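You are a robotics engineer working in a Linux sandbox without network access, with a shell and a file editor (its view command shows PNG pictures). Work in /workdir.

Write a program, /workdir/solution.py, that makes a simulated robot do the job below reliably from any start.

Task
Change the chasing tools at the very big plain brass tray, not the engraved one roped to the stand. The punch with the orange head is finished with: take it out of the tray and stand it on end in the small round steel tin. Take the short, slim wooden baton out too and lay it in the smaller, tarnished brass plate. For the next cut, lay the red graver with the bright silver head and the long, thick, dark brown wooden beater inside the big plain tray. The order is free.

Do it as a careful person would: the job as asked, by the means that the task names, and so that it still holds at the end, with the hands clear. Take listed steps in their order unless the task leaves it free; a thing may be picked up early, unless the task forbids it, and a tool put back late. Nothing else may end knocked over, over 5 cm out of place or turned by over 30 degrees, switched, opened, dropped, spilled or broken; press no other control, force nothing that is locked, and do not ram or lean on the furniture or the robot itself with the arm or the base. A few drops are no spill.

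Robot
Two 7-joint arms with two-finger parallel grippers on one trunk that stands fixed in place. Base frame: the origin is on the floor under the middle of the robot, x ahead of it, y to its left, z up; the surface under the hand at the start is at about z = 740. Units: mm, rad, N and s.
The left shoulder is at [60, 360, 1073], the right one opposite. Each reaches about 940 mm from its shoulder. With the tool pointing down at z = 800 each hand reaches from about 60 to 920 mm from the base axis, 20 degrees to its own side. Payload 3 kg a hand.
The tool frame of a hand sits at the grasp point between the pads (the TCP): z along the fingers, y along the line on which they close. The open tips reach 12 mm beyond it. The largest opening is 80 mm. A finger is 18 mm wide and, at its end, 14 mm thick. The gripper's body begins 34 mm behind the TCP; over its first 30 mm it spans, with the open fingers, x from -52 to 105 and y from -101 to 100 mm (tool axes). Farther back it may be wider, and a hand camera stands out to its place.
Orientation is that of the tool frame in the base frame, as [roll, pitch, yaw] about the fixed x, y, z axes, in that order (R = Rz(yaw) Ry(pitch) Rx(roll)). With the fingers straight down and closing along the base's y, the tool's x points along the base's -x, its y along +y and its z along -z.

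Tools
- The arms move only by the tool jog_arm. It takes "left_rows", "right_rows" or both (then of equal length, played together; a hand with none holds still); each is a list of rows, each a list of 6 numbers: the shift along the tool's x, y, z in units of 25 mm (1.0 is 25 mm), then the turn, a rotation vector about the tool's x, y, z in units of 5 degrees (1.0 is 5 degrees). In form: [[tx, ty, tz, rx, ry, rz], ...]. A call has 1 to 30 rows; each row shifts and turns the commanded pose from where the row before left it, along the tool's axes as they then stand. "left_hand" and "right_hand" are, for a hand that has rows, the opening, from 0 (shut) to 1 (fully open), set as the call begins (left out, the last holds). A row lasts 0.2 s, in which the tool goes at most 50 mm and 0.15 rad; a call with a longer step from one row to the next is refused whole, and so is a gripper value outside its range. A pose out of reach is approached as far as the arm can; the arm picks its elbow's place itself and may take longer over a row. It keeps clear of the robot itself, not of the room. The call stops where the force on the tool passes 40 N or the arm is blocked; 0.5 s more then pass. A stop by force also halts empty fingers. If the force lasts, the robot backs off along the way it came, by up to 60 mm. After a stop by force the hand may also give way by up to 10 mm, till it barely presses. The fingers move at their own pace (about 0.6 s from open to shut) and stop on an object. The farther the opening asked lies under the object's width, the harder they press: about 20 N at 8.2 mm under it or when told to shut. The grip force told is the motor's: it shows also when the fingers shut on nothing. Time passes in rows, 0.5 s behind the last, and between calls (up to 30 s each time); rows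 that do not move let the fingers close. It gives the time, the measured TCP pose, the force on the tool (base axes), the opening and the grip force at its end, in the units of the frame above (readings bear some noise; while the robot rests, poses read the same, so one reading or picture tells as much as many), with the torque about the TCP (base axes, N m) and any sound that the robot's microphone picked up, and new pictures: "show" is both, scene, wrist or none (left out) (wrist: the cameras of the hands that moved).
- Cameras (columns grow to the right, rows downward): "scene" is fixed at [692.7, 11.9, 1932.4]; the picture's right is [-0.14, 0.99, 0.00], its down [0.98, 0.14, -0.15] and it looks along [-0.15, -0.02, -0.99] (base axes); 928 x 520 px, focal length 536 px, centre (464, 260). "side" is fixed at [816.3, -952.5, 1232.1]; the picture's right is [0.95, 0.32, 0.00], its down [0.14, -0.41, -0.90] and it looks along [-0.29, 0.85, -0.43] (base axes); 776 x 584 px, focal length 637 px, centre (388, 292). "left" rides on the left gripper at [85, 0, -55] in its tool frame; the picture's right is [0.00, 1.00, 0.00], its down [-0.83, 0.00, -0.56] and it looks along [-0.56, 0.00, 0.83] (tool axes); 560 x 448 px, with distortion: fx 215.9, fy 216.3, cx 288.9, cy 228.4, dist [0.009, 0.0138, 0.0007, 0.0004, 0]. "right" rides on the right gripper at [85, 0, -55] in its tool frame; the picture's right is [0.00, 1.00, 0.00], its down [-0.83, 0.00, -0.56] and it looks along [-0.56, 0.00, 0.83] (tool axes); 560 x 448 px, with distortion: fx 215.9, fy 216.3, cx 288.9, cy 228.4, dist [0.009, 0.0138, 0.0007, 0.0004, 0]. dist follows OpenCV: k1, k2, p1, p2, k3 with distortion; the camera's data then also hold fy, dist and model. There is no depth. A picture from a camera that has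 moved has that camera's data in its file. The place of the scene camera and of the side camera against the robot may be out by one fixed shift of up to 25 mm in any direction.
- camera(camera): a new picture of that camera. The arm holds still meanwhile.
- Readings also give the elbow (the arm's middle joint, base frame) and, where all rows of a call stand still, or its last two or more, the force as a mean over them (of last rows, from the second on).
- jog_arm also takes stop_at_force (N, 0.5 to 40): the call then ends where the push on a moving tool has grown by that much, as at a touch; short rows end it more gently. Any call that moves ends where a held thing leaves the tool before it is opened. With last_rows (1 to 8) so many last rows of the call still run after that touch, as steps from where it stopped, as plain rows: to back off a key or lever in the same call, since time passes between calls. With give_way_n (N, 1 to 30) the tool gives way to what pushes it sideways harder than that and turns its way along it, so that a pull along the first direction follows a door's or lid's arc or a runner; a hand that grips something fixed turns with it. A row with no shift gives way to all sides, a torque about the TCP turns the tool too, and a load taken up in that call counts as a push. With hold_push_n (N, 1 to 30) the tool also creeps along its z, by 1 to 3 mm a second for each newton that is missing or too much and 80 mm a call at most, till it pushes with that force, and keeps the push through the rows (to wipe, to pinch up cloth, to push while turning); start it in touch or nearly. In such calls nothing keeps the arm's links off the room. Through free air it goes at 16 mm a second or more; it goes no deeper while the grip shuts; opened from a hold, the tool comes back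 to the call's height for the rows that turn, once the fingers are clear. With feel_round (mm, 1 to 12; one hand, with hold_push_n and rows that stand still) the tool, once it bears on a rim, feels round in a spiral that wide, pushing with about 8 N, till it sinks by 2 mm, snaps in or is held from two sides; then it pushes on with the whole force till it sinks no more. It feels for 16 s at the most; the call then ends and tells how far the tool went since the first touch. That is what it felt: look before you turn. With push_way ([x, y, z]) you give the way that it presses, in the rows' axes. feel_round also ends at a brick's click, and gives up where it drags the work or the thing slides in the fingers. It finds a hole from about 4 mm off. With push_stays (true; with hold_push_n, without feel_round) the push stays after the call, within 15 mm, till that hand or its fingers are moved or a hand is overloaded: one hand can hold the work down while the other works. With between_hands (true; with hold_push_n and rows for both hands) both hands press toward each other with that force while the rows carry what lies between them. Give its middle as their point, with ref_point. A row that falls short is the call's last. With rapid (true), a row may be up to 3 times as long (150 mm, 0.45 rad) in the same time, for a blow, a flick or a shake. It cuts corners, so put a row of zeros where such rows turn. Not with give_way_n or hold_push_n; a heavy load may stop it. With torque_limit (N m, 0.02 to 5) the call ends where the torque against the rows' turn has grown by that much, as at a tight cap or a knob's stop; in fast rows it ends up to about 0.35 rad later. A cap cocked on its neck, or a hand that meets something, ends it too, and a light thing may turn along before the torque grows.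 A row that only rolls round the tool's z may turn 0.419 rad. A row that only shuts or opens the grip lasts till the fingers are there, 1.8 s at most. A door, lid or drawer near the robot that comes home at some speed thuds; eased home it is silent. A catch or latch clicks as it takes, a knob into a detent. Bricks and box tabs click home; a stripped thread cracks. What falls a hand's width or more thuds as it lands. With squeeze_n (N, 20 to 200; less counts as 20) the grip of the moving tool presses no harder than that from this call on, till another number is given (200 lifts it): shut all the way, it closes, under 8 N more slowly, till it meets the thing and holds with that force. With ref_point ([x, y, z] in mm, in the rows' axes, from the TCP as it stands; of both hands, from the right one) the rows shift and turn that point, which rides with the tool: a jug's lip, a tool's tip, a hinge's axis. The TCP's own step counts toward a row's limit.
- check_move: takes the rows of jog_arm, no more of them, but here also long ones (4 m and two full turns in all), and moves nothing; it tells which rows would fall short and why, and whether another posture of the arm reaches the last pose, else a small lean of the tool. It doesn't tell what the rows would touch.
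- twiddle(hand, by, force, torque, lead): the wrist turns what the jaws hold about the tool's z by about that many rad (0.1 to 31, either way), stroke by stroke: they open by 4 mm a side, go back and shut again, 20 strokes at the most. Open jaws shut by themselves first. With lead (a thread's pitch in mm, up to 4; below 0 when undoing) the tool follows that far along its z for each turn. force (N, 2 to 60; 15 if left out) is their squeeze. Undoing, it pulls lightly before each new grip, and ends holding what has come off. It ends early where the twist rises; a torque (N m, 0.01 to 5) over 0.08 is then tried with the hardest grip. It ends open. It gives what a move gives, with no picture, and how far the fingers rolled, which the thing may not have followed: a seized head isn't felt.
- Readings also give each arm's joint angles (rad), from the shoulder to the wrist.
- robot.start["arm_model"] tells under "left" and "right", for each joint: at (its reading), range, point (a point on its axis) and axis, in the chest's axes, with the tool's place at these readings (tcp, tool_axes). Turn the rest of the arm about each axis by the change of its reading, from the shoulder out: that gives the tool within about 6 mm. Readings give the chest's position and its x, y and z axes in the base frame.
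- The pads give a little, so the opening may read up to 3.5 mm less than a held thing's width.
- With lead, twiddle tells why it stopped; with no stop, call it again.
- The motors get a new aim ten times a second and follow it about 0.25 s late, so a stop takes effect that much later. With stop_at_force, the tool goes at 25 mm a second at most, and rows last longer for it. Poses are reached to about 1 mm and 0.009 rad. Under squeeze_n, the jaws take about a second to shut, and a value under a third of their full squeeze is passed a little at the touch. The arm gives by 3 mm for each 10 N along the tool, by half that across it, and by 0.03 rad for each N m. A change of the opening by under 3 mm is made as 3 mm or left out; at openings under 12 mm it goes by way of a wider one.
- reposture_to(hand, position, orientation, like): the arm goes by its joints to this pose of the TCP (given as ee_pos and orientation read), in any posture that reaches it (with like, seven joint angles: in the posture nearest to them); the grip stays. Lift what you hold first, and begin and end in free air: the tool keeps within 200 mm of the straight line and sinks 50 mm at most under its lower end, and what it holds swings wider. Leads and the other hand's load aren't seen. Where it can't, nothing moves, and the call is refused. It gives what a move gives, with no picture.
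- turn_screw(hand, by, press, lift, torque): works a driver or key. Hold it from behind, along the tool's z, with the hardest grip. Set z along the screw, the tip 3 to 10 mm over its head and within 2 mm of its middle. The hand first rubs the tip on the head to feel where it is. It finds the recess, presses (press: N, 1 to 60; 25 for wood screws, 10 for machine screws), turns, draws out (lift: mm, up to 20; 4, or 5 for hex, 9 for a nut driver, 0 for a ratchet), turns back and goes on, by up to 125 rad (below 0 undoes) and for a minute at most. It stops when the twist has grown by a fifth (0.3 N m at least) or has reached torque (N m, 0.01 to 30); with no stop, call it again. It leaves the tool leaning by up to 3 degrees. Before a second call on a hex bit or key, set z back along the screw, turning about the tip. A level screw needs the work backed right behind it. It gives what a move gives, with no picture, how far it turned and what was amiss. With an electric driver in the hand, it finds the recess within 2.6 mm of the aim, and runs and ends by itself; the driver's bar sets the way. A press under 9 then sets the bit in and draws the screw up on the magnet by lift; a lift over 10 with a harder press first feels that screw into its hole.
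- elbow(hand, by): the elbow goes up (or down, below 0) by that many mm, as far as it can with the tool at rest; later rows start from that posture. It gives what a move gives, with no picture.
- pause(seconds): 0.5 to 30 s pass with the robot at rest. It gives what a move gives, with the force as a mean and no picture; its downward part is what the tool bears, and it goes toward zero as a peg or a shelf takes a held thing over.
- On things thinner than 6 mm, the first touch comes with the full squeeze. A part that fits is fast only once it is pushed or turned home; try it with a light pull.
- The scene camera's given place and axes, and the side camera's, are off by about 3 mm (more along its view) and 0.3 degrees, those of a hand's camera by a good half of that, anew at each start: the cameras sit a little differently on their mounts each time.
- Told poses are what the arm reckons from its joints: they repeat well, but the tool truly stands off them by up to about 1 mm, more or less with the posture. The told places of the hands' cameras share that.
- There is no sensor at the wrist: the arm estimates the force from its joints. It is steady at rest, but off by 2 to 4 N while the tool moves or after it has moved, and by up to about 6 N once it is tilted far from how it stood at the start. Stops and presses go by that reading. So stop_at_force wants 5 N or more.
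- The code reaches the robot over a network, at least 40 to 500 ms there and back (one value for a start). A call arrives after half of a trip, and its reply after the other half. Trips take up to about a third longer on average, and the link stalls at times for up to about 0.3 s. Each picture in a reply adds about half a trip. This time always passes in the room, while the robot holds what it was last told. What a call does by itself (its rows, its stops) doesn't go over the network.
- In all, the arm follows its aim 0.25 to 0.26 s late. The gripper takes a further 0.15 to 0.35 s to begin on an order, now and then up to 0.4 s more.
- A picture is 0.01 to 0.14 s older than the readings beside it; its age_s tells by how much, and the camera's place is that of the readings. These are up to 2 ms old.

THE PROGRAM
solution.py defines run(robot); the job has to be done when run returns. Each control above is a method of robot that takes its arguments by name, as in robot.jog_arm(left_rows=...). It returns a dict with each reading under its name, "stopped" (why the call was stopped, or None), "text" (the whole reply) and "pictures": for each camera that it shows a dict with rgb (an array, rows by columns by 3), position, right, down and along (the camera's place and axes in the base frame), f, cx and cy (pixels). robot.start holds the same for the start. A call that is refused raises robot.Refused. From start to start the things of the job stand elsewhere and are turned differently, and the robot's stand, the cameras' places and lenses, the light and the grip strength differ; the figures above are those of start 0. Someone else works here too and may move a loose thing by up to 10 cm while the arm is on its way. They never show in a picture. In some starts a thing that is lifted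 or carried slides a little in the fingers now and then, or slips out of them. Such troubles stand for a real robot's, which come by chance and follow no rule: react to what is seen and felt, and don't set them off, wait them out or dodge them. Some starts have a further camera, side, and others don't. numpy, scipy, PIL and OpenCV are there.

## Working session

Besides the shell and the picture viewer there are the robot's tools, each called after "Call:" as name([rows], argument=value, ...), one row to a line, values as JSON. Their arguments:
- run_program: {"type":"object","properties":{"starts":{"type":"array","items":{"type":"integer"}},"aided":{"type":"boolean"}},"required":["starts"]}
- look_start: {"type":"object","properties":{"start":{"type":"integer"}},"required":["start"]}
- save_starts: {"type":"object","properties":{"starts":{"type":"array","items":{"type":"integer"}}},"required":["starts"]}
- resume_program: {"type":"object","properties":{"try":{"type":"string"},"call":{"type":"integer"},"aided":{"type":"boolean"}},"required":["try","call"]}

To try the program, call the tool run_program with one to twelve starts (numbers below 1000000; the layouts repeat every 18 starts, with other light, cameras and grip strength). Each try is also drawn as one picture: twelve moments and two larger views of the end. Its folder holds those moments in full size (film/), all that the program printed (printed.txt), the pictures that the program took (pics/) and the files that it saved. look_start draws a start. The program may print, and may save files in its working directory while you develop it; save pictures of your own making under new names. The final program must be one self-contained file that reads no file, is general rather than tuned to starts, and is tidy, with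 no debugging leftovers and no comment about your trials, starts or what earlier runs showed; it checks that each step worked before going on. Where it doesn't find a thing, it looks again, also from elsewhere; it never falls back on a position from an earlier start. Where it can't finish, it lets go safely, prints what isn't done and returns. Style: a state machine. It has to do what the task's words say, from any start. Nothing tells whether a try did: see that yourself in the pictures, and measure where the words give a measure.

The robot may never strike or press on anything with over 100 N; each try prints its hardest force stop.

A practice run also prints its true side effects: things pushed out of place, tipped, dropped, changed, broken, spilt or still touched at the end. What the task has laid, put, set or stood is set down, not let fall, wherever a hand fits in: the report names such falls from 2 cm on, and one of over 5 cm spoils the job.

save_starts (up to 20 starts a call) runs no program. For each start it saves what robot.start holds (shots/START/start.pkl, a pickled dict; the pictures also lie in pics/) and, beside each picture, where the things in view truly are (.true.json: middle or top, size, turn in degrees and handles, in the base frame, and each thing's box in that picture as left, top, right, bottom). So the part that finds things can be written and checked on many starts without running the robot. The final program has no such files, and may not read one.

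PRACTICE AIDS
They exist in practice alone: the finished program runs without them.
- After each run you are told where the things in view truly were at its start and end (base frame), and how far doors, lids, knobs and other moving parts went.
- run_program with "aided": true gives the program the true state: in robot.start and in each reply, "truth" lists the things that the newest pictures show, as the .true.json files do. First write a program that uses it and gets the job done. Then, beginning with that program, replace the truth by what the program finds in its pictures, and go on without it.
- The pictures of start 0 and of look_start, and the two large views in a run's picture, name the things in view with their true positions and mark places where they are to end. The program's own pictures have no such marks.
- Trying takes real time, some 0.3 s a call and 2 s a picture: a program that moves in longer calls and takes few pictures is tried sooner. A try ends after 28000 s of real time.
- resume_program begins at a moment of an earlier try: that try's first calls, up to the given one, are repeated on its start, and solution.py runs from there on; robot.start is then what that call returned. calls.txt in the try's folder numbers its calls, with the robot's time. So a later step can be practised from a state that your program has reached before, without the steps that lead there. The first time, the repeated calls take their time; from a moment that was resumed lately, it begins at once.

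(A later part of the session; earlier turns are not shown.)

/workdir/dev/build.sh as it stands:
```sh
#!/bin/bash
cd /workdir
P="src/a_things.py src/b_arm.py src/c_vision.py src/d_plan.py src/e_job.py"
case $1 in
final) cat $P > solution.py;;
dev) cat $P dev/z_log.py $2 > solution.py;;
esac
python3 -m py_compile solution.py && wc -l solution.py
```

```bash
cd /workdir; cat src/a_things.py src/b_arm.py
```

```text
"""Change the chasing tools at the big plain brass tray.

The punch goes on end into the tin, the baton into the tarnished plate, the
graver and the beater into the tray.  Lengths are mm and angles are degrees,
in the robot's base frame, unless a comment says otherwise.
"""
import collections
import copy
import enum
import itertools
from dataclasses import dataclass, field, replace

import cv2
import numpy as np
from scipy import ndimage, optimize
from scipy.spatial.transform import Rotation

TABLE = 740.0
GROUND = TABLE + 4.0        # what lies in the open is on the bare bench or on its thin mat
UP = np.array([0.0, 0.0, 1.0])
HANDS = ("left", "right")


def unit(vector):
    return vector / np.linalg.norm(vector, axis=-1, keepdims=True)


def heading(yaw):
    return np.array([np.cos(np.radians(yaw)), np.sin(np.radians(yaw)), 0.0])


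def bearing(vector):
    return float(np.degrees(np.arctan2(vector[1], vector[0])))


def wrap(angle):
    return (angle + 180.0) % 360.0 - 180.0


def apart(a, b):
    """Distance in the plane of the bench."""
    return np.linalg.norm(np.asarray(a)[..., :2] - np.asarray(b)[..., :2], axis=-1)


# ---------------------------------------------------------------- the things

@dataclass(frozen=True, eq=False)
class Vessel:
    """A round vessel; wall lists (radius, height) from the floor's edge to the rim."""
    name: str
    wall: tuple

    @property
    def floor_radius(self):
        return self.wall[0][0]

    @property
    def floor(self):
        return self.wall[0][1]

    @property
    def radius(self):
        return self.wall[-1][0]

    @property
    def height(self):
        return self.wall[-1][1]


@dataclass(frozen=True, eq=False)
class Rod:
    """A tool; widths and heights are those at its handle end and its working end."""
    name: str
    length: float
    widths: tuple
    heights: tuple
    home: Vessel

    def width(self, along):
        return np.interp(along, (-self.length / 2, self.length / 2), self.widths)

    def height(self, along):
        return np.interp(along, (-self.length / 2, self.length / 2), self.heights)


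TRAY = Vessel("big plain tray", ((165, 9.5), (179, 16), (194, 28), (209, 55), (221, 65), (230, 65)))
PLATE = Vessel("tarnished plate", ((106, 7), (114, 19), (118, 23), (121.5, 23)))
TIN = Vessel("steel tin", ((30.5, 4), (31, 70), (33.5, 70)))
PUNCH = Rod("orange-headed punch", 86, (14, 7), (14, 7), TIN)
BATON = Rod("short baton", 197, (26, 26), (20, 20), PLATE)
GRAVER = Rod("red graver", 98, (16, 8), (16, 8), TRAY)
BEATER = Rod("dark beater", 333, (36, 58), (26, 40), TRAY)
VESSELS = (TRAY, PLATE, TIN)
RODS = (BATON, PUNCH, BEATER, GRAVER)


@dataclass
class Spot:
    """Where a thing is: the middle of its underside, its heading and the slope under it."""
    at: np.ndarray
    yaw: float = 0.0
    slope: np.ndarray = field(default_factory=lambda: np.zeros(2))
    on_end: bool = False

    def level(self, points):
        """Height of the underside's plane at these points."""
        return self.at[2] + (np.asarray(points)[..., :2] - self.at[:2]) @ self.slope

    def along(self, distance):
        points = self.at + np.multiply.outer(distance, heading(self.yaw))
        points[..., 2] = self.level(points)
        return points

    def turned(self, angle, pivot):
        """The same rod, turned about a place on it."""
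        return replace(self, at=self.along(pivot) - pivot * heading(self.yaw + angle), yaw=self.yaw + angle)


class Bench(dict):
    """What is known of the bench: a Spot for each thing that has been found."""

    def vessel_at(self, point):
        for vessel in VESSELS:
            if vessel in self and apart(point, self[vessel].at) < vessel.radius:
                return vessel
        return None

    def rest(self, point, yaw):
        """The Spot of a rod that lies flat with its middle over this point."""
        vessel = self.vessel_at(point)
        if vessel is None:
            return Spot(np.array([point[0], point[1], GROUND]), yaw)
        base = self[vessel]
        return Spot(np.array([point[0], point[1], base.level(point) + vessel.floor]), yaw, base.slope)

    def shift(self, thing, spot):
        """Note a thing's new place; what lies in it goes along."""
        for rod in RODS:
            if rod in self and self.vessel_at(self[rod].at) is thing:
                self[rod] = replace(self[rod], at=self[rod].at + spot.at - self[thing].at)
        self[thing] = spot

    def is_home(self, rod):
        if rod not in self or rod.home not in self:
            return False
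        spot = self[rod]
        if rod is PUNCH:
            return spot.on_end
        ends = spot.along(np.array([-0.5, 0.5]) * rod.length)
        return apart(ends, self[rod.home].at).max() < (rod.home.floor_radius + rod.home.radius) / 2

    def clearance(self, points, ignore=()):
        """Least distance of the points from the vessels' walls and from the rods."""
        least = np.inf
        for thing, spot in self.items():
            if thing in ignore:
                continue
            if isinstance(thing, Vessel):
                table = WALL_DISTANCE[thing]
                radius = np.clip(apart(points, spot.at), 0, table.shape[1] - 1).astype(int)
                height = np.clip(points[:, 2] - spot.level(points), 0, table.shape[0] - 1).astype(int)
                distance = table[height, radius]
            elif spot.on_end:
                distance = np.hypot(np.maximum(apart(points, spot.at) - TIN.radius, 0),
                                    np.maximum(points[:, 2] - spot.at[2] - thing.length, 0))
            else:
                along = (points - spot.at) @ heading(spot.yaw)
                across = (points - spot.at) @ heading(spot.yaw + 90)
                outside = (np.abs(along) - thing.length / 2, np.abs(across) - thing.width(along) / 2,
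                           points[:, 2] - spot.level(points) - thing.height(along))
                distance = np.linalg.norm(np.maximum(outside, 0), axis=0)
            least = min(least, float(distance.min()))
        return least


def wall_distance(vessel, margin=60):
    """Table of the distance from a vessel's wall, by height and radius."""
    free = np.ones((int(vessel.height) + margin, int(vessel.radius) + margin), np.uint8)
    outline = [(vessel.floor_radius, 0), *vessel.wall, (vessel.radius, 0)]
    cv2.fillPoly(free, [np.rint(outline).astype(np.int32)], 0)
    return ndimage.distance_transform_edt(free)


WALL_DISTANCE = {vessel: wall_distance(vessel) for vessel in VESSELS}


# ------------------------------------------------------------------ the arms

MAX_ROWS = 30


@dataclass
class Pose:
    """A pose of the TCP.

    With pitch and roll at 0 the fingers point down and the hand's camera looks
    toward yaw.  Pitch swings the fingers toward yaw, roll swings them to its left.
    """
    at: np.ndarray
    yaw: float
    pitch: float = 0.0
    roll: float = 0.0

    @property
    def axes(self):
        turn = Rotation.from_euler("ZXY", [self.yaw, self.roll, -self.pitch], degrees=True)
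        return turn.as_matrix() * [-1, 1, -1]

    def moved(self, shift):
        return replace(self, at=self.at + shift)

    def at_height(self, height):
        return self.moved((height - self.at[2]) * UP)

    def toward(self, other, share):
        mine = np.array([*self.at, self.yaw, self.pitch, self.roll])
        blend = mine + share * (np.array([*other.at, other.yaw, other.pitch, other.roll]) - mine)
        return Pose(blend[:3], *blend[3:])

    def differs(self, other, shift=0.1, turn=0.002):
        return np.linalg.norm(self.at - other.at) > shift or np.abs(self.axes - other.axes).max() > turn

    def to_base(self, points):
        return self.at + np.asarray(points) @ self.axes.T


def box_points(xs, ys, zs, spacing=8.0):
    """Points on the surface of a box."""
    grids = [np.linspace(a, b, max(2, int(np.ceil(abs(b - a) / spacing)) + 1)) for a, b in (xs, ys, zs)]
    points = np.stack(np.meshgrid(*grids), -1).reshape(-1, 3)
    return points[np.any([np.isin(points[:, k], grid[[0, -1]]) for k, grid in enumerate(grids)], axis=0)]


HAND_BODY = np.vstack([
    box_points((-20, 20), (-96, 96), (-44, -35)),           # palm
    box_points((-26, 26), (-102, 102), (-70, -45), 12),
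    box_points((-32, 32), (-102, 102), (-110, -70), 16),
    box_points((-52, -26), (-17, 17), (-88, -44), 12),      # block opposite the camera
    box_points((-45, 45), (-45, 45), (-170, -110), 20),     # wrist
    [(x, y, z) for y in (-14, 0, 14)                        # camera and its stalk
     for x, z in ((78, -66), (89, -58), (100, -50), (107, -60), (113, -70), (92, -88), (55, -78))],
])
CAMERA = np.array([85.0, 0.0, -55.0])
FIELD_OF_VIEW = np.array([-8.0, 68.0])      # of the camera, from the way that the fingers point
FINGER_TIP = 12.0
FINGER_HALF_WIDTH = 9.0


def finger_points(opening):
    inner = opening / 2
    one = np.vstack([box_points((-9, 9), (inner, inner + 14), (-10, FINGER_TIP), 6),
                     box_points((-10, 10), (inner + 8, inner + 26), (-34, -20), 8)])
    return np.vstack([one, one * [1, -1, 1]])


def tip_depth(pose, opening):
    """How far the fingers reach below the TCP."""
    corner = (FINGER_HALF_WIDTH, opening / 2 + 14, FINGER_TIP)
    return float(np.abs(pose.axes[2]) @ corner)


class Kinematics:
    """Tells whether an arm takes a pose at ease, with its elbow up."""
    STRETCH = 711.0     # shoulder to wrist
    MARGIN = 0.09       # rad, from the joints' ends
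    STRAIGHT_ELBOW = 0.55

    def __init__(self, model, chest):
        self.rest = np.array(model["at"])
        self.limits = np.array(model["range"])
        self.points = np.array(model["point"]) + chest
        self.axes = unit(np.array(model["axis"]))
        self.tcp = np.array(model["tcp"]) + chest
        self.tool = Rotation.from_matrix(np.array(model["tool_axes"]).T).as_matrix()
        self.shoulder = self.points[0]
        wrist = (self.tcp - self.points[5]) @ self.tool
        self.wrist_back, self.wrist_aside = wrist[2], np.hypot(*wrist[:2])

    def azimuth(self, point):
        return bearing(point - self.shoulder)

    def spin(self, point, yaw):
        """The last joint's angle with the hand upright at this point and yaw."""
        turned = yaw - bearing(-self.tool[:, 0]) - self.azimuth(point) + self.azimuth(self.tcp)
        return self.rest[6] + np.sign(self.axes[6, 2]) * np.radians(turned)

    def unwound(self, pose, spin=None):
        """The same pose, with the yaw that puts the last joint nearest this angle, or the middle of its range."""
        spin = self.limits[6].mean() if spin is None else spin
        yaws = [wrap(pose.yaw) + turns for turns in (-360, 0, 360)]
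        return replace(pose, yaw=min(yaws, key=lambda yaw: abs(self.spin(pose.at, yaw) - spin)))

    def overreach(self, pose):
        """By how much the pose is too far from the shoulder."""
        along = pose.axes[:, 2]
        flange = pose.at - self.wrist_back * along - self.shoulder
        stretch = np.hypot(flange @ along, np.linalg.norm(np.cross(flange, along)) - self.wrist_aside)
        return max(0.0, stretch - self.STRETCH)

    def within_reach(self, pose):
        return pose.moved(-self.overreach(pose) * heading(self.azimuth(pose.at)))

    def forward(self, joints):
        turn, shift, points, axes = np.eye(3), np.zeros(3), [], []
        for point, axis, angle in zip(self.points, self.axes, joints - self.rest):
            points.append(turn @ point + shift)
            axes.append(turn @ axis)
            joint = cv2.Rodrigues(axis * angle)[0]
            shift, turn = shift + turn @ (point - joint @ point), turn @ joint
        return turn @ self.tcp + shift, turn @ self.tool, np.array(points), np.array(axes)

    def posture(self, pose):
        """The joints' angles for the pose, or None if the arm does not take it at ease."""
        low, high = (self.limits + [self.MARGIN, -self.MARGIN]).T
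        joints = self.rest.copy()
        joints[0] += np.sign(self.axes[0, 2]) * np.radians(self.azimuth(pose.at) - self.azimuth(self.tcp))
        joints[6] = self.spin(pose.at, pose.yaw)
        if self.overreach(pose) or not low[6] < joints[6] < high[6]:
            return None
        upright = Pose(pose.at - self.wrist_back * (pose.axes[:, 2] + UP), pose.yaw)
        freedom = np.array([1, 1, 0.3, 1, 1, 1, 1])
        for share in np.clip(np.arange(-3, 22) / 8, 0, 1):
            aim = upright.toward(pose, share)
            tcp, tool, points, axes = self.forward(joints)
            error = np.r_[(aim.at - tcp) / 300, cv2.Rodrigues(aim.axes @ tool.T)[0].ravel()]
            if share == 1 and np.linalg.norm(error) < 2e-3:
                at_ease = np.all((joints > low) & (joints < high)) and abs(joints[4]) < 2.0 and joints[5] > 0.05
                return joints if at_ease else None
            jacobian = np.vstack([np.cross(axes, tcp - points).T / 300, axes.T]) * freedom
            step = freedom * (jacobian.T @ np.linalg.solve(jacobian @ jacobian.T + 1e-3 * np.eye(6), error))
            joints += step / max(1.0, np.abs(step).max() / 0.4)
            joints[3] = max(joints[3], self.STRAIGHT_ELBOW)
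        return None


class Trouble(Exception):
    """A step has not gone as planned."""


class Arm:
    """Moves one hand and keeps track of the commanded pose."""
    FULL_OPENING = 80.0
    CLEAR_HEIGHT = 940.0        # of the TCP: an empty hand passes over the things of the job
    SWING_HEIGHT = 1030.0       # and swings round the shoulder at this height, within this radius
    SWING_RADIUS = 610.0

    def __init__(self, robot, hand):
        self.robot, self.hand = robot, hand
        self.side = 1 if hand == "left" else -1
        self.reading = robot.start
        self.model = Kinematics(robot.start["arm_model"][hand], np.array(robot.start["chest position"]))
        self.aim = self.pose

    @property
    def pose(self):
        axes = Rotation.from_euler("xyz", self.reading[self.hand + "_orientation"]).as_matrix()
        yaw, roll, pitch = Rotation.from_matrix(axes * [-1, 1, -1]).as_euler("ZXY", degrees=True)
        pose = Pose(np.array(self.reading[self.hand + "_ee_pos"]), yaw, -pitch, roll)
        return self.model.unwound(pose, self.reading[self.hand + "_joint angles"][6])

    @property
    def opening(self):
        return self.reading[self.hand + "_grip_width"]

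    def jog(self, poses, opening=None, **options):
        """Play the poses as rows; returns why the call was stopped, or None."""
        if opening is not None:
            options[self.hand + "_hand"] = float(np.clip(opening / self.FULL_OPENING, 0, 1))
        rows = []
        for start, goal in zip([self.aim, *poses], poses):
            turn = Rotation.from_matrix(start.axes.T @ goal.axes).as_rotvec(degrees=True)
            rows.append([*map(float, (goal.at - start.at) @ start.axes / 25), *map(float, turn / 5)])
        self.reading = self.robot.jog_arm(**{self.hand + "_rows": rows}, **options)
        arrived = not self.reading["stopped"] and not self.pose.differs(poses[-1], 3.0, 0.025)
        self.aim = poses[-1] if arrived else self.pose
        return self.reading["stopped"]

    def arc(self, goal, step):
        """Poses from here to the goal round the shoulder, a step apart at the most, easing in and out."""
        start, shoulder = self.aim, self.model.shoulder
        radii = apart([start.at, goal.at], shoulder)
        azimuths = np.array([self.model.azimuth(start.at), self.model.azimuth(goal.at)])
        way = np.linalg.norm([*np.diff(radii), *np.radians(np.diff(azimuths)) * radii.max(), goal.at[2] - start.at[2]])
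        turn = np.hypot(goal.yaw - start.yaw, abs(goal.pitch - start.pitch) + abs(goal.roll - start.roll))
        count = int(np.ceil(max(way / step, turn / min(7.5, step / 4)))) + 1
        speed = np.minimum(np.minimum(np.arange(1, count + 1), np.arange(count, 0, -1)), 2)
        poses = []
        for share in np.cumsum(speed) / speed.sum():
            pose = start.toward(goal, share)
            at = shoulder + np.interp(share, (0, 1), radii) * heading(np.interp(share, (0, 1), azimuths))
            poses.append(replace(pose, at=at).at_height(pose.at[2]))
        return poses

    def move(self, goal, step=45.0, opening=None):
        """Go to the goal through free air and check the arrival."""
        for _ in range(5):
            poses = self.arc(goal, step)
            if len(poses) > MAX_ROWS:
                poses = self.arc(poses[min(len(poses) // 2, MAX_ROWS - 4)], step)
            stopped = self.jog(poses, opening)
            if stopped:
                raise Trouble(f"{self.hand} hand: {stopped}")
            if not self.aim.differs(goal):
                return
        raise Trouble(f"{self.hand} hand fell short of its goal")

    def raised(self, pose):
        return self.model.within_reach(pose.at_height(max(pose.at[2], self.CLEAR_HEIGHT)))

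    def swung(self, pose):
        """The nearest pose from which the arm may swing freely."""
        outward = pose.at - self.model.shoulder
        excess = max(0.0, apart(pose.at, self.model.shoulder) - self.SWING_RADIUS)
        drawn = Pose(pose.at - excess * heading(bearing(outward)), pose.yaw, np.clip(pose.pitch, -20, 0))
        return drawn.at_height(max(pose.at[2], self.SWING_HEIGHT))

    def swing(self, goal):
        """Go to the goal by the joints; where the robot finds no such way, by rows."""
        joints = self.model.posture(goal)
        try:
            self.reading = self.robot.reposture_to(
                hand=self.hand, position=goal.at.tolist(), like=None if joints is None else joints.tolist(),
                orientation=Rotation.from_matrix(goal.axes).as_euler("xyz").tolist())
        except self.robot.Refused:
            self.move(goal)
        if self.reading["stopped"] or self.pose.differs(goal, 3.0, 0.025):
            self.aim = self.pose
            raise Trouble(f"{self.hand} hand: {self.reading['stopped'] or 'fell short of its goal'}")
        self.aim = goal

    def travel(self, goal):
        """Take the empty hand over everything to the goal, with the arm in a fresh posture."""
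        if not self.aim.differs(goal):
            return
        for leg in (self.raised(self.aim), self.swung(self.aim)):
            if leg.differs(self.aim, 5.0, 0.05):
                self.move(leg, opening=self.FULL_OPENING)
        self.swing(self.swung(goal))
        for leg in (self.raised(goal), goal):
            if leg.differs(self.aim):
                self.move(leg, opening=self.FULL_OPENING)

    def feel(self, goal, step):
        """Go toward the goal until something is touched; returns whether it was."""
        count = int(np.clip(np.ceil(np.linalg.norm(goal.at - self.aim.at) / step), 1, MAX_ROWS))
        return bool(self.jog([self.aim.toward(goal, (k + 1) / count) for k in range(count)], stop_at_force=7))

    def grip(self, opening):
        """Set the opening and wait for the fingers."""
        self.jog([self.aim] * 6, opening)
```

```bash
cd /workdir; cat src/c_vision.py src/d_plan.py
```

```text
# -------------------------------------------------------------------- seeing

@dataclass(frozen=True)
class Tint:
    """A surface colour: it lies between two points (log red/green, log green/blue)."""
    pale: tuple
    deep: tuple
    spread: float
    lightness: tuple = (-9.0, 9.0)      # log, against the picture's median

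    def likeness(self, colour):
        offset, way = colour[..., :2] - np.float32(self.pale), np.float32(self.deep) - np.float32(self.pale)
        offset -= np.clip(offset @ way / (way @ way), 0, 1)[..., None] * way
        shade = colour[..., 2] - np.clip(colour[..., 2], *self.lightness)
        return np.exp(-0.5 * (np.sum(offset ** 2, -1) / self.spread ** 2 + (shade / 0.2) ** 2))


ORANGE = Tint((0.27, 0.5), (0.39, 1.05), 0.07)
RED = Tint((0.65, -0.02), (1.25, -0.09), 0.11)
SILVER = Tint((-0.05, -0.06), (0.03, 0.06), 0.04, (-0.4, 9))
WOOD = Tint((0.06, 0.05), (0.15, 0.16), 0.02, (-0.55, 0.3))
DARK_WOOD = Tint((-0.04, -0.11), (0.18, 0.02), 0.035)
RUST = Tint((0.12, -0.03), (0.45, 0.2), 0.04)
BRASS = Tint((0.16, 0.22), (0.17, 0.36), 0.035)
GOLD = Tint((0.24, 0.42), (0.33, 0.62), 0.06)
SHADED_STEEL = Tint((0.0, 0.03), (0.08, 0.18), 0.05, (-9, -0.45))


@dataclass
class Pattern:
    """What a thing looks like, as points in its own frame: along, across, up."""
    patches: list           # (tint, points, weight): where a colour is, or is not
    outline: np.ndarray     # points on its edges
    normals: np.ndarray     # the way outward at each
    girth: np.ndarray       # half the thing's height at each
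    roundness: float        # of its section, from 0 (square) to 1
    cell: float             # of the coarse search
    least: float            # the score that tells that it is there
    glimpse: float          # the least share of its outline to judge by


@dataclass(order=True)
class Sighting:
    fit: float              # the score over the pattern's least
    spot: Spot = field(compare=False)


def rod_pattern(profile, roundness, bands, least):
    """profile lists (along, width, height); bands lists (tint, from, to, weight), the middle's first."""
    stations, widths, heights = np.array(profile, float).T
    length, margin = np.ptp(stations), 0.3 * widths.max() + 2

    def points(along, across, beyond, up):
        along, across = (grid.ravel() for grid in np.meshgrid(along, across))
        across = across * np.interp(along, stations, widths) / 2 + np.sign(across) * beyond
        return np.c_[along, across, up * np.interp(along, stations, heights)]

    patches = []
    for tint, first, last, weight in bands:
        inside = points(np.linspace(first + 1, last - 1, 14), (-0.6, 0, 0.6), 0, 0.8)
        past = points(np.array([first - margin, last + margin]), (-0.6, -0.2, 0.2, 0.6), 0, 0.5)
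        beside = points(np.linspace(first, last, 12), (-1, 1), margin, 0.5)
        patches += [(tint, inside, weight)] + [(tint, np.vstack([past, beside]), -weight)] * (tint is not SILVER)
    sides = points(np.linspace(stations[0] + length / 40, stations[-1] - length / 40, 20), (-1, 1), 0, 0.5)
    blunt = [end for end, width in zip(stations[[0, -1]], widths[[0, -1]]) if width > 5]
    ends = points(np.array(blunt), np.linspace(-0.6, 0.6, 7), 0, 0.5)
    outline, normals = np.vstack([sides, ends]), np.sign(np.vstack([sides * [0, 1, 0], ends * [1, 0, 0]]))
    return Pattern(patches, outline, normals, outline[:, 2], roundness, length / 45, least, 0.5)


def circle(radius, height, count):
    angles = np.linspace(0, 2 * np.pi, count, endpoint=False)
    return np.c_[radius * np.cos(angles), radius * np.sin(angles), np.full(count, float(height))]


def vessel_pattern(rim, patches, cell, least, glimpse):
    """rim is the (radius, height) of its plainest edge; patches lists (tint, radii, height, weight)."""
    patches = [(tint, np.vstack([circle(radius, height, 36) for radius in radii]), weight)
               for tint, radii, height, weight in patches]
    return Pattern(patches, circle(*rim, 90), circle(1, 0, 90), np.zeros(90), 0.0, cell, least, glimpse)


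PATTERNS = {
    TRAY: vessel_pattern((226, 64), ((GOLD, (220,), 64, 0.5), (GOLD, (204, 236), 64, -0.5)), 4.0, 0.55, 0.13),
    PLATE: vessel_pattern((119, 19), ((BRASS, (35, 65, 90), 7, 0.5), (BRASS, (138,), 0, -0.5)), 3.5, 0.6, 0.3),
    TIN: vessel_pattern((31.6, 70.5), ((SHADED_STEEL, (12, 24), 70, 0.4),), 2.0, 0.62, 0.35),
    PUNCH: rod_pattern(((-41, 13.5, 14), (0, 11, 12), (20, 9, 11), (32, 3, 10)), 1.0,
                       ((ORANGE, -42, 1, 0.6), (RED, 1, 29, 0.4)), 1.0),
    GRAVER: rod_pattern(((-49, 15, 15), (-24, 14, 14), (28, 9, 11), (39, 2, 9)), 1.0,
                        ((RED, -25, 33, 0.8), (SILVER, -49, -25, 0.3)), 0.95),
    BATON: rod_pattern(((-98, 21, 21), (0, 25.5, 22), (98, 21, 21)), 0.3, ((WOOD, -98, 98, 1.0),), 0.95),
    BEATER: rod_pattern(((-168, 34, 26), (-60, 35, 30), (0, 42, 36), (60, 50, 37), (168, 57, 40)), 0.3,
                        ((DARK_WOOD, -140, 50, 0.65), (RUST, 75, 166, 0.35)), 0.88),
}
PUNCH_BAND = (-0.2, 34.3)   # where the punch is red
TURN_DOUBT = 2.0            # so much of its seeming turn in the fingers may be the camera's error
WORK_AREA = np.array([[200.0, -680.0], [1080.0, 760.0]])
EDGE_SCALE = 0.1            # the change of colour per pixel that counts as half an edge


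def log_colours(rgb):
    return np.log(cv2.GaussianBlur(rgb.astype(np.float32), (0, 0), 0.7) + 4)


def colour_cast(picture):
    """The cast of a hand's camera, from the white body of the hand at the foot of its picture."""
    white = np.median(log_colours(picture["rgb"])[-23:-3, 200:-200], axis=(0, 1))
    return white - white[1]


def edge_tensor(colour):
    """The structure tensor (xx, xy, yy) of a colour picture."""
    scaled = colour * np.float32([2, 2, 1])
    dx, dy = (cv2.Sobel(scaled, cv2.CV_32F, *order, scale=0.125) for order in ((1, 0), (0, 1)))
    return np.dstack([np.sum(a * b, -1) for a, b in ((dx, dx), (dx, dy), (dy, dy))])


class View:
    """A picture of a hand's camera, with the hand itself masked."""

    def __init__(self, picture, cast, pose, opening):
        self.pose = pose
        self.position = np.array(picture["position"], float)
        self.axes = np.array([picture["right"], picture["down"], picture["along"]], float).T
        self.focal = np.array([picture["f"], picture.get("fy", picture["f"])])
        self.centre = np.array([picture["cx"], picture["cy"]])
        self.distortion = picture.get("dist", np.zeros(5))
        red, green, blue = np.moveaxis(log_colours(picture["rgb"]) - cast, -1, 0)
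        self.colour = np.dstack([red - green, green - blue, green - np.median(green[:len(green) * 5 // 8])])
        self.edges = edge_tensor(self.colour)
        self.clear = np.zeros(green.shape, np.float32)
        self.clear[3:len(green) * 7 // 8, 3:-3] = 1
        finger = np.vstack([box_points((-11, 11), (-2, 17), (-10, 14)), box_points((-14, 14), (4, 36), (-36, -26))])
        finger[:, 1] += opening / 2
        self.clear *= self.mask(finger) * self.mask(finger * [1, -1, 1])

    def mask(self, shape):
        """0 where a convex shape, given in the tool's axes, is in the way; else 1."""
        points = self.pose.to_base(shape)
        pixels = np.clip(self.project(points[(points - self.position) @ self.axes[:, 2] > 15]), -2000, 2000)
        return cv2.fillConvexPoly(np.ones_like(self.clear), cv2.convexHull(pixels.astype(np.int32)), 0)

    def past(self, hold):
        """The view with the hand's load masked too."""
        view = copy.copy(self)
        view.clear = self.clear * self.mask(hold.bulk())
        return view

    def project(self, points):
        local = (points - self.position) @ self.axes
        x, y = np.moveaxis(np.clip(local[..., :2] / np.maximum(local[..., 2:], 1e-3), -3, 3), -1, 0)
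        k1, k2, p1, p2, k3 = self.distortion
        r2 = x * x + y * y
        gain = 1 + r2 * (k1 + r2 * (k2 + r2 * k3))
        bent = (x * gain + 2 * p1 * x * y + p2 * (r2 + 2 * x * x), y * gain + p1 * (r2 + 2 * y * y) + 2 * p2 * x * y)
        return (np.stack(bent, -1) * self.focal + self.centre).astype(np.float32)

    def sample(self, picture, points):
        """The picture's values at a 2-d array of points, and how well each point is seen, from 0 to 1."""
        pixels = self.project(points)
        steepness = np.maximum(unit(self.position - points)[..., 2], 0)
        seen = cv2.remap(self.clear, pixels, None, cv2.INTER_NEAREST) * steepness ** 3
        return cv2.remap(picture, pixels, None, cv2.INTER_LINEAR), seen.astype(np.float32)


def placed(points, trials, directions=False):
    """A thing's points in the base frame, for each trial (x, y, z, yaw, slope in x, slope in y)."""
    x, y, z, yaw, slope_x, slope_y = trials.T[..., None]
    cos, sin = np.cos(np.radians(yaw)), np.sin(np.radians(yaw))
    dx, dy = cos * points[:, 0] - sin * points[:, 1], sin * points[:, 0] + cos * points[:, 1]
    turned = np.stack([dx, dy, points[:, 2] + slope_x * dx + slope_y * dy], -1)
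    return turned if directions else turned + trials[:, None, :3]


def outline_match(pattern, view, trials):
    """How plainly an edge runs along the outline at each of its points, and how well these are seen."""
    points, normals = placed(pattern.outline, trials), placed(pattern.normals, trials, True)
    tangents, ray = np.cross(UP, normals), points - view.position
    slant = np.abs(np.sum(ray * normals, -1) / ray[..., 2])
    widening = (1 - pattern.roundness) * slant + pattern.roundness * (np.hypot(1, slant) - 1)
    points = points + (pattern.girth * widening)[..., None] * normals
    tensor, seen = view.sample(view.edges, points)
    u, v = np.moveaxis(unit(view.project(points + tangents) - view.project(points) + 1e-6), -1, 0)
    xx, xy, yy = np.moveaxis(tensor, -1, 0)
    crosswise, lengthwise = (np.sqrt(np.maximum(change, 0)) for change in (
        xx * v * v - 2 * xy * u * v + yy * u * u, xx * u * u + 2 * xy * u * v + yy * v * v))
    return (crosswise - lengthwise) / (crosswise + lengthwise + EDGE_SCALE), seen


def match(pattern, views, trials):
    """The score of each trial placing, and the share of its outline that some view shows."""
    def mean(samples):
        values, seen = (np.concatenate(parts, axis=1) for parts in zip(*samples))
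        return np.sum(values * seen, 1) / (np.sum(seen, 1) + 0.01 * seen.shape[1] / len(views))

    outlines = [outline_match(pattern, view, trials) for view in views]
    score = mean(outlines)
    for tint, points, weight in pattern.patches:
        samples = (view.sample(view.colour, placed(points, trials)) for view in views)
        score += weight * mean((tint.likeness(colour), seen) for colour, seen in samples)
    return score, np.mean(np.max([seen for _, seen in outlines], axis=0) > 0.05, axis=1)


def refine(pattern, views, start, spread, rounds=9):
    """Climb from a rough placing to the best one near it; returns it with its score and its share in view."""
    random, middle, spread = np.random.default_rng(0), np.array(start, float), np.array(spread, float)
    for _ in range(rounds):
        trials = middle + spread * random.standard_normal((120, len(middle)))
        best = trials[np.argsort(match(pattern, views, trials)[0])[-12:]]
        middle, spread = best.mean(0), 0.4 * spread + 0.6 * best.std(0)
    return middle, *np.ravel(match(pattern, views, middle[None]))


def search(pattern, views, area, level, yaws, count):
    """The likeliest rough placings (x, y, yaw) in an area, from the views laid flat at the thing's height."""
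    cell, reach = pattern.cell, np.abs(pattern.outline[:, :2]).max() + 40
    xs, ys = (np.arange(low - reach, high + reach, cell) for low, high in area.T)
    grid = np.stack([*np.meshgrid(xs, ys), np.full((len(ys), len(xs)), level + pattern.outline[:, 2].mean())], -1)
    tints = list(dict.fromkeys(tint for tint, _, _ in pattern.patches))
    layers, weights = 0, 0.02
    for view in views:
        colour, seen = view.sample(view.colour, grid)
        xx, xy, yy = np.moveaxis(cv2.GaussianBlur(edge_tensor(colour), (0, 0), 0.7), -1, 0)
        strength = xx + yy + EDGE_SCALE ** 2 / 2
        maps = [(xx - yy) / strength, 2 * xy / strength, *(tint.likeness(colour) for tint in tints)]
        layers, weights = layers + np.array(maps) * seen, weights + seen
    layers = layers / weights
    inside = np.all((grid[..., :2] >= area[0]) & (grid[..., :2] <= area[1]), axis=-1)
    if len(yaws) > 1:
        inside &= ndimage.maximum_filter(layers[2], 5) > 0.4
    seeds, scores = np.flatnonzero(inside), []
    for yaw in yaws:
        trial = np.array([[0, 0, 0, yaw, 0, 0]], float)
        twice = 2 * np.arctan2(*placed(pattern.normals, trial, True)[0].T[1::-1])
        probes = [(0, pattern.outline, np.cos(twice)), (1, pattern.outline, np.sin(twice))]
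        probes += [(2 + tints.index(tint), points, np.full(len(points), weight))
                   for tint, points, weight in pattern.patches]
        scores.append(0)
        for layer, points, weight in probes:
            offsets = np.rint(placed(points, trial)[0, :, :2] / cell).astype(int) @ [1, len(xs)]
            scores[-1] += layers[layer].take(seeds[:, None] + offsets) @ np.float32(weight / len(points))
    best = np.full(inside.shape, -9.0)
    best.flat[seeds] = np.max(scores, axis=0)
    peaks = np.flatnonzero((best == ndimage.maximum_filter(best, 9)).flat[seeds])
    return [(*grid.reshape(-1, 3)[seeds[k], :2], yaws[np.argmax([score[k] for score in scores])])
            for k in sorted(peaks, key=lambda k: -best.flat[seeds[k]])[:count]]


def orange_in_tin(view, tin, radii):
    """How orange the mouth of the tin looks, by radius and by degree round it."""
    colour, seen = view.sample(view.colour, tin.at + np.stack([circle(radius, TIN.height, 360) for radius in radii]))
    return ORANGE.likeness(colour) * (seen > 0)


def stands_in_tin(views, tin):
    """Whether the punch's orange head shows in the mouth of the tin."""
    return any(orange_in_tin(view, tin, range(6, 31, 2)).mean() > 0.012 for view in views)


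def slant_in_tin(view, tin):
    """In a view from straight above: where the punch's head points if it has slipped across the tin, else None."""
    if orange_in_tin(view, tin, range(2, 9)).mean() < 0.12:
        return None
    return bearing(orange_in_tin(view, tin, range(10, 21)).sum(0) @ circle(1, 0, 360))


def sightings(thing, views, bench, near=None):
    """Where the views may show the thing, on the whole bench or near a Spot; the best fit comes first."""
    if thing is PUNCH and TIN in bench and stands_in_tin(views, bench[TIN]):
        return [Sighting(np.inf, Spot(bench[TIN].at, on_end=True))]
    pattern, is_rod, stereo = PATTERNS[thing], isinstance(thing, Rod), len(views) > 1
    area = WORK_AREA if near is None else np.clip(near.at[:2] + [[-140], [140]], *WORK_AREA)
    yaws = np.arange(0, 360, 7.5) if is_rod else [0.0]
    found = []
    for x, y, yaw in search(pattern, views, area, TABLE + 5 * is_rod, yaws, 3):
        start = bench.rest((x, y), yaw) if is_rod else Spot(np.array([x, y, TABLE]))
        if near is not None and not is_rod:
            start.slope = near.slope
        tilt = 0.02 * stereo * (thing is TRAY)
        spread = (pattern.cell, pattern.cell, 0, 3 * is_rod, tilt, tilt)
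        for turn in (0, 180)[:1 + is_rod]:
            best, score, share = refine(pattern, views, (*start.at, yaw + turn, *start.slope), spread)
            if share > pattern.glimpse:
                found.append(Sighting(score / pattern.least, Spot(best[:3], wrap(best[3]), best[4:])))
    found.sort(reverse=True)
    return [one for k, one in enumerate(found) if all(apart(one.spot.at, other.spot.at) > 25 for other in found[:k])]


def share_in_view(thing, view, spot):
    return match(PATTERNS[thing], [view], np.array([[*spot.at, spot.yaw, *spot.slope]]))[1][0]


def inspect_punch(hold, view):
    """How the punch really sits in the fingers, from the ends of its red band; None if that is not seen.

    It can only slide along itself and turn about the line on which the jaws close.
    """
    jaws = np.array([0.0, 1.0, 0.0])
    along = np.arange(-30, 80, 0.2)
    strip = hold.point(along) + np.multiply.outer(np.arange(-3, 3.1, 0.5), jaws)[:, None]
    colour, _ = view.sample(view.colour, view.pose.to_base(strip))
    runs, count = ndimage.label(np.max(colour[..., 0] - colour[..., 1], axis=0) > 0.35)
    if not count:
        return None
    band = along[runs == np.argmax(np.bincount(runs)[1:]) + 1]
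    eye, pivot = (view.position - view.pose.at) @ view.pose.axes, hold.point(hold.grasp.along)
    normals = np.cross(hold.point(band[[0, -1]]) - eye, jaws)
    turns = np.arange(-40, 40, 0.5)
    ways = Rotation.from_rotvec(np.outer(turns, jaws), degrees=True).apply(hold.direction)
    reaches = normals @ (eye - pivot) / (ways @ normals.T)
    misfit = np.abs(reaches[:, 1] - reaches[:, 0] - np.ptp(PUNCH_BAND))
    if misfit.min() > 1:
        return None
    turn = turns[np.argmin(misfit)]
    best = np.searchsorted(turns, turn - np.clip(turn, -TURN_DOUBT, TURN_DOUBT))
    return replace(hold, middle=pivot + (reaches[best, 0] - PUNCH_BAND[0]) * ways[best], direction=ways[best])

# ------------------------------------------------------------------ planning

SAFE_GAPS = (10.0, 4.0)     # room kept round the hand: a roomy plan is tried first
# How the punch is in the tin: its point's distance from the middle toward the wall it leans on, and its lean.
UPRIGHT = (10.0, 9.0)
ASLANT = (-28.0, 39.0)      # once its point has slipped across the floor
TIN_OPENING = 19.0          # with which the fingers fit into the tin


@dataclass
class Grasp:
    """A way to hold a lying rod.

    along is the place on the rod, flip is 180 where the hand's camera is on
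    the working end's side, and skew is the turn that the closing jaws give the rod.
    """
    hand: str
    along: float
    flip: float
    pitch: float
    roll: float
    skew: float
    cost: float

    def opening(self, rod):
        skew = np.radians(abs(self.skew))
        across = (rod.width(self.along) + 2 * FINGER_HALF_WIDTH * np.sin(skew)) / np.cos(skew)
        return float(min(Arm.FULL_OPENING, across + (34 if rod is BEATER else 24)))

    def pose(self, rod, spot, taking):
        """The hand's pose when it takes the rod from the spot, or lays it there: as deep as the fingers go."""
        pose = Pose(spot.along(self.along), spot.yaw + self.flip + taking * self.skew, self.pitch, taking * self.roll)
        return pose.moved((tip_depth(replace(pose, roll=self.roll), self.opening(rod)) + 1) * UP)


def grasps(rod, final):
    """The grasps worth trying, best first; final ones suit the way to the rod's home."""
    if rod is BEATER:
        # Held on the handle's side of its balance, the handle comes to rest against the hand.
        ways = [(along, flip, pitch, 0, skew, (10 - along) / 20 + 5 * (flip == 0) + abs(skew) / 2)
                for along in range(10, -101 if final else -141, -10)
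                for flip, pitch in ((180, along / 25 - 23), (0, 16)) for skew in (0, -8, 8)]
    elif rod is PUNCH and final:
        ways = [(-37, 180, pitch, 0, skew, (35 + pitch) / 4 + abs(skew) / 10)
                for pitch in (-35, -30, -25) for skew in (0, -15, 15, -30, 30)]
    elif rod is BATON:
        ways = [(along, flip, pitch, roll, skew, abs(along) / 10 + abs(pitch) / 12 + abs(roll) / 12 + abs(skew) / 8)
                for along, flip, pitch, roll, skew in itertools.product(
                    (0, -18, 18), (0, 180), (0, -12, 12, -24), (0, -6, 6), (0, -15, 15))]
    else:
        ways = [(along, flip, pitch, 0, skew, abs(along + 12) / 15 + abs(pitch) / 20 + abs(skew) / 15)
                for along, flip, pitch, skew in itertools.product(
                    (-12, -24, -35, 2, 16), (0, 180), (0, -15, -30, 15), (0, -15, 15, -30, 30, -45, 45))]
    return sorted((Grasp(hand, *way) for way in ways for hand in HANDS), key=lambda grasp: grasp.cost)


@dataclass
class Hold:
    """A rod in a hand: its middle and its direction, in the tool's axes."""
    rod: Rod
    grasp: Grasp
    middle: np.ndarray
    direction: np.ndarray

    @classmethod
    def of(cls, rod, grasp, spot):
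        pose = grasp.pose(rod, spot, False)
        ends = spot.along(np.array([-0.5, 0.5]) * rod.length) + np.outer(rod.heights, UP) / 2
        ends = (ends - pose.at) @ pose.axes
        return cls(rod, grasp, ends.mean(0), unit(ends[1] - ends[0]))

    def point(self, along):
        return self.middle + np.multiply.outer(along, self.direction)

    def bulk(self):
        """Points round the rod, with room for its sag."""
        along = np.linspace(-0.53, 0.53, 40) * self.rod.length
        radii = self.rod.width(along)[:, None] / 2 + 4
        return np.vstack([self.point(along) + radii * way for way in np.vstack([np.eye(3), -np.eye(3)])])


@dataclass
class Plan:
    grasp: Grasp
    take: Pose
    put: Pose
    stage: Spot = None      # where the rod is laid on the way, if it cannot go straight home


class Planner:
    """Chooses a hand, a grasp and a place that are within reach and clear of the other things."""

    def __init__(self, arms, bench):
        self.arms, self.bench = arms, bench
        self.setbacks = collections.Counter()       # by rod, hand and flip

    def fits(self, hand, pose, opening, rod, gap, fingers_ignore=()):
        """Whether the arm reaches the pose and the hand has room there."""
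        model = self.arms[hand].model
        if model.overreach(pose):
            return False
        body = pose.to_base(HAND_BODY)
        return (body[:, 2].min() > TABLE + TRAY.floor + gap and self.bench.clearance(body, (rod,)) > gap
                and self.bench.clearance(pose.to_base(finger_points(opening)), (rod, *fingers_ignore)) > gap / 2
                and model.posture(pose) is not None)

    def is_free(self, rod, spot, gap, ignore=(TRAY, PLATE)):
        """Whether the rod can lie there without touching the other things."""
        points = spot.along(np.linspace(-0.5, 0.5, 30) * rod.length)
        return self.bench.clearance(points, (rod, *ignore)) > max(rod.widths) / 2 + gap

    def home_spots(self, rod, near_yaw):
        """Free places for a rod that is laid in its vessel, the least turned first."""
        middle = self.bench[rod.home].at
        places = [middle] if rod is not GRAVER else [middle + 100 * heading(way) for way in range(0, 360, 30)]
        turns = sorted(range(-180, 181, 10 if rod is not GRAVER else 30), key=abs)
        spots = (self.bench.rest(place, near_yaw + turn) for turn in turns for place in places)
        return (spot for spot in spots if self.is_free(rod, spot, 25))

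    def stand_pose(self, hold, yaw, foot, lean):
        """The hand's pose with the punch leaning toward yaw and its point just over the tin's floor."""
        pitch = np.degrees(np.arctan2(hold.direction[0], hold.direction[2])) - lean
        pose = Pose(self.bench[TIN].at + (TIN.floor + 2) * UP + foot * heading(yaw), yaw, pitch)
        return pose.moved(-pose.axes @ hold.point(PUNCH.length / 2))

    def put_home(self, hold, near_yaw, gap):
        """A pose that sets the held rod down in its vessel, or None; the hand comes with that yaw."""
        rod, grasp = hold.rod, hold.grasp
        arm = self.arms[grasp.hand]
        if rod is PUNCH:
            sideways = arm.model.azimuth(self.bench[TIN].at) - 80 * arm.side
            yaws = sorted(near_yaw + np.arange(-200, 201, 10), key=lambda yaw: abs(wrap(yaw - sideways)))
            poses = (self.stand_pose(hold, yaw, *UPRIGHT) for yaw in yaws)
            return next((pose for pose in poses if pose.at[2] > TABLE + TIN.height + 8
                         and self.fits(arm.hand, pose, TIN_OPENING, rod, gap, (TIN,))), None)
        poses = (grasp.pose(rod, spot, False) for spot in self.home_spots(rod, near_yaw - grasp.flip))
        return next((pose for pose in poses if self.fits(arm.hand, pose, grasp.opening(rod), rod, gap)), None)

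    def put(self, hold, near_yaw):
        return next(filter(None, (self.put_home(hold, near_yaw, gap) for gap in SAFE_GAPS)), None)

    def takes(self, rod, spot, final, gap, prefer=None):
        """The grasps that fit at the spot, best first, each with its pose."""
        def cost(grasp):
            model = self.arms[grasp.hand].model
            twist = abs(wrap(spot.yaw + grasp.flip - model.azimuth(spot.at)))
            strain = np.maximum(np.abs(apart([spot.at, self.bench[rod.home].at], model.shoulder) - 520) - 130, 0)
            kept = (prefer is not None and grasp.hand == prefer.grasp.hand
                    and abs(wrap(spot.yaw + grasp.flip - prefer.take.yaw)) < 90)
            setbacks = self.setbacks[rod, grasp.hand, grasp.flip]
            return grasp.cost + twist / 300 + np.sum((strain / 170) ** 2) - 1.5 * kept + setbacks
        for grasp in sorted(grasps(rod, final), key=cost):
            if not grasp.skew or self.is_free(rod, spot.turned(grasp.skew, grasp.along), gap, ()):
                pose = self.arms[grasp.hand].model.unwound(grasp.pose(rod, spot, True))
                if self.fits(grasp.hand, pose, grasp.opening(rod), rod, gap):
                    yield grasp, pose

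    def direct(self, rod, spot, gap, prefer=None):
        tried = set()
        for grasp, take in self.takes(rod, spot, True, gap, prefer):
            kind = (grasp.hand, grasp.along, grasp.flip, grasp.pitch)
            if kind not in tried:
                tried.add(kind)
                put = self.put_home(Hold.of(rod, grasp, spot), take.yaw, gap)
                if put:
                    return Plan(grasp, take, put)
        return None

    def stages(self, rod):
        """Places where a rod may be laid on its way, to be taken again in a better grasp."""
        spot = self.bench[rod]
        if rod is BEATER and self.bench.vessel_at(spot.at) is None:
            nearer = [self.bench.rest(spot.at + pull * heading(spot.yaw + 180 + turn), spot.yaw)
                      for pull in (60, 100, 140) for turn in (0, -30, 30, -60, 60, 180)]
            return [stage for stage in nearer
                    if self.bench.clearance(stage.along(np.linspace(-0.5, 0.5, 30) * rod.length), (rod,)) > 35]
        if TRAY not in self.bench:
            return []
        # A round, tapered tool stays put on the tray's sloping floor with its point uphill.
        tray, room = self.bench[TRAY], TRAY.floor_radius - rod.length / 2
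        turns = (0,) if rod is PUNCH else (0, 180, -90, 90, -45, 135)
        places = [tray.at] + [tray.at + 0.6 * room * heading(way) for way in (-90, -135, -45, 180, 0, 90)]
        return [self.bench.rest(place, bearing(tray.slope) + turn) for place in places for turn in turns]

    def staged(self, rod, gap, prefer):
        for stage in self.stages(rod):
            if self.is_free(rod, stage, gap) and self.direct(rod, stage, gap):
                for grasp, take in itertools.islice(self.takes(rod, self.bench[rod], False, gap, prefer), 40):
                    put = self.arms[grasp.hand].model.unwound(grasp.pose(rod, stage, False))
                    if abs(put.yaw - take.yaw) <= 180 and self.fits(grasp.hand, put, grasp.opening(rod), rod, gap):
                        return Plan(grasp, take, put, stage)
        return None

    def rescue(self, slant):
        """A plan that takes the punch to a stage from where it is aslant in the tin, or None."""
        arms = sorted(self.arms.values(), key=lambda arm: apart(self.bench[TIN].at, arm.model.shoulder))
        for gap, stage, arm in itertools.product(SAFE_GAPS, self.stages(PUNCH), arms):
            grasp = Grasp(arm.hand, along=-24, flip=180, pitch=-35, roll=0, skew=0, cost=0)
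            take = arm.model.unwound(self.stand_pose(Hold.of(PUNCH, grasp, stage), slant, *ASLANT))
            put = arm.model.unwound(grasp.pose(PUNCH, stage, False))
            if (self.fits(arm.hand, take, TIN_OPENING, PUNCH, gap, (TIN,)) and self.is_free(PUNCH, stage, gap)
                    and self.fits(arm.hand, put, grasp.opening(PUNCH), PUNCH, gap) and self.direct(PUNCH, stage, gap)):
                return Plan(grasp, take, put, stage)
        return None

    def plan(self, rod, prefer=None):
        straight = (self.direct(rod, self.bench[rod], gap, prefer) for gap in SAFE_GAPS)
        by_stage = (self.staged(rod, gap, prefer) for gap in SAFE_GAPS)
        return next(filter(None, itertools.chain(straight, by_stage)), None)
```

```bash
cd /workdir; ls runs | tail -12; cat runs/046_start775644/calls.txt | sed -n 45,62p | cut -c1-200; cat dev/z_log.py
```

```text
046_start422938
046_start496909
046_start595307
046_start636066
046_start766011
046_start775644
046_start912836
047_start775644
048_start775644
049_start855015
050_start855015
051_start855015
45 109.4 s jog_arm
46 111.4 s jog_arm
47 115.9 s jog_arm
48 116.2 s camera
49 119.5 s jog_arm
50 119.9 s camera
51 121.8 s jog_arm
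52 127.4 s jog_arm
53 131.7 s jog_arm
54 132.9 s jog_arm
55 135.4 s jog_arm
56 137.4 s jog_arm
57 138.8 s jog_arm
58 141.7 s jog_arm
59 142.1 s camera
60 143.9 s jog_arm
61 147.8 s reposture_to
62 149.9 s jog_arm


# ---- development logging
import pickle, time
np.set_printoptions(precision=1, suppress=True, linewidth=170)
NAMES={'orange-headed punch':PUNCH,'punch tin':TIN,'short wooden baton':BATON,'tarnished brass plate':PLATE,'red graver':GRAVER,'big blank tray':TRAY,'dark wooden beater':BEATER}
TR=open('trace.txt','w',buffering=1)
LOG=[]; LAST={}; CUR=[None]; TRUE={}
def say(*a): print(*a,file=TR)
def _wrap(name):
    f=getattr(Job,name)
    def g(job):
        CUR[0]=name.upper(); t=max(a.reading['clock'] for a in job.arms.values()); extra=''
        if job.plan and name not in('survey','choose'): extra=f"{job.rod.name} {job.plan.grasp.hand} at {job.arm.pose.at} y{job.arm.pose.yaw:.0f} p{job.arm.pose.pitch:.0f} w{job.arm.opening}"
        if name=='grasp': g_=job.plan.grasp; extra+=f" s{g_.along} flip{g_.flip} p{g_.pitch} r{g_.roll} sk{g_.skew} stage {job.plan.stage is not None}"
        say(f"[{t:6.1f}] {name.upper()} {extra}")
        try: return f(job)
        except Exception as e: say('   !!',repr(e)); raise
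    setattr(Job,name,g)
for _s in State:
    if _s is not State.END: _wrap(_s.name.lower())
_sink=Job.sink
def sink(job,*a,**k):
    r=_sink(job,*a,**k); say(f'      left {r:.1f} F {job.arm.reading[job.arm.hand+"_force"]} ff {job.arm.reading[job.arm.hand+"_finger_force"]}'); return r
Job.sink=sink
def look(job,arm):
    r=job.robot.camera(camera=arm.hand); p=r['pictures'][arm.hand]; truth=r.get('truth') or []
    q=dict(p); q['png']=cv2.imencode('.png',q.pop('rgb')[...,::-1])[1].tobytes(); pose=arm.pose
    LOG.append(dict(pic=q,truth=truth,state=CUR[0],hand=arm.hand,pose=(pose.at,pose.yaw,pose.pitch,pose.roll),opening=arm.opening,rod=job.rod and job.rod.name,
        hold=job.hold and (job.hold.rod.name,job.hold.middle,job.hold.direction),grasp=job.plan and dict(vars(job.plan.grasp)),clock=arm.reading['clock'],
        bench={k.name:(v.at.copy(),v.yaw,v.on_end) for k,v in job.bench.items()}))
    pickle.dump(LOG,open('log.pkl','wb')); say(f'    look {len(LOG)-1}')
    for t in truth:
        if 'size' not in t or t['name']=='black footed tray': continue
        key=(tuple(t['centre']),t['yaw'],t['tilt'])
        if t['name'] in LAST and (np.abs(np.array(LAST[t['name']][0])-key[0]).max()>1.5): say('      moved',t['name'],LAST[t['name']],'->',key)
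        LAST[t['name']]=key
        if t['name'] in NAMES: TRUE[NAMES[t['name']]]=t
    return View(p,job.casts[arm.hand],pose,arm.opening)
Job.look=look
_sightings=sightings
def sightings(thing,views,bench,near=None):
    S=_sightings(thing,views,bench,near)
    if not S: say(f'      {thing.name}: nothing'); return S
    sc,sp=S[0].fit,S[0].spot; t=TRUE.get(thing); e=''
    if sp.on_end: say('      punch on end'); return S
    if t:
        y=t['yaw']+(90 if thing in (PUNCH,GRAVER) else 0); d=sp.at[:2]-t['centre'][:2]
        e=f" err {d}" if thing in VESSELS else f" err {np.array([d@heading(y)[:2],d@heading(y+90)[:2],wrap(2*(sp.yaw-y))/2 if thing is BATON else wrap(sp.yaw-y)])}"
    oth=S[1].fit if len(S)>1 else 0
    if oth>0.92: say('        other at',S[1].spot.at)
    say(f"      {thing.name.split()[-1]:6s} {'ok ' if sc>1 else 'LOW'} sc {sc:.2f} sh {len(views):.2f} oth {oth:.2f} at {sp.at} y{sp.yaw:.0f}{e}"+(f" slope {sp.slope*100}" if thing is TRAY and len(views)>1 else ''))
    return S
_inspect=inspect_punch
def inspect_punch(hold,view):
    pose=view.pose; r=_inspect(hold,view); t=TRUE.get(PUNCH)
    if r:
        d=pose.axes@r.direction
        say(f"      hold slide {(r.middle-hold.point(-37))@r.direction-37:.1f} lean {np.degrees(np.arccos(-d[2])):.1f} middle {pose.to_base(r.middle)}",t and (t['centre'],t['tilt']))
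    else: say('      hold not seen')
    return r
```

```bash
cd /workdir; bash dev/build.sh dev dev/z_stance.py
```

```text
1429 solution.py
```

Call:
resume_program(try="046_start775644", call=56, aided=true)

```text
start 775644: the program ran to its end; ended at 144 s after 6 calls; force stops 0; side effects: none; picture: runs/052_start775644/film.png
truly, at the start (base frame, mm): orange-headed punch middle [438.0, 240.0, 751.0], turned -90.0 degrees; punch tin middle [482.0, -115.0, 775.0], turned -15.0 degrees; short wooden baton middle [510.0, 130.0, 760.0], turned 0.0 degrees; tarnished brass plate middle [438.0, -391.0, 751.0], turned -170.0 degrees; red graver middle [380.0, -129.0, 745.0], turned 0.0 degrees; big blank tray middle [514.0, 240.0, 775.0], turned -90.0 degrees; dark wooden beater middle [776.0, -39.0, 766.0], turned 35.0 degrees; black footed tray middle [796.0, -445.0, 799.0], turned 0.0 degrees; black-headed punch middle [802.0, -156.0, 744.0], turned 70.0 degrees; black footed tray middle [797.0, -442.0, 782.0], turned -45.0 degrees; black footed tray middle [798.0, -440.0, 765.0], turned -90.0 degrees
truly, at the end (base frame, mm): orange-headed punch middle [487.0, -112.0, 778.0], turned 101.0 degrees; punch tin middle [482.0, -115.0, 775.0], turned -15.0 degrees; short wooden baton middle [433.0, -393.0, 758.0], turned -1.0 degrees; tarnished brass plate middle [438.0, -391.0, 751.0], turned -170.0 degrees; red graver middle [380.0, -129.0, 745.0], turned 0.0 degrees; big blank tray middle [514.0, 240.0, 775.0], turned -90.0 degrees; dark wooden beater middle [776.0, -39.0, 766.0], turned 35.0 degrees; black-headed punch middle [802.0, -156.0, 744.0], turned 70.0 degrees
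stance inner 0.408 mouth 0.133 slant -67.10362522053863 (38, 11.0) [ 1.2 -2. ]
The punch has slipped aslant in the tin.
```

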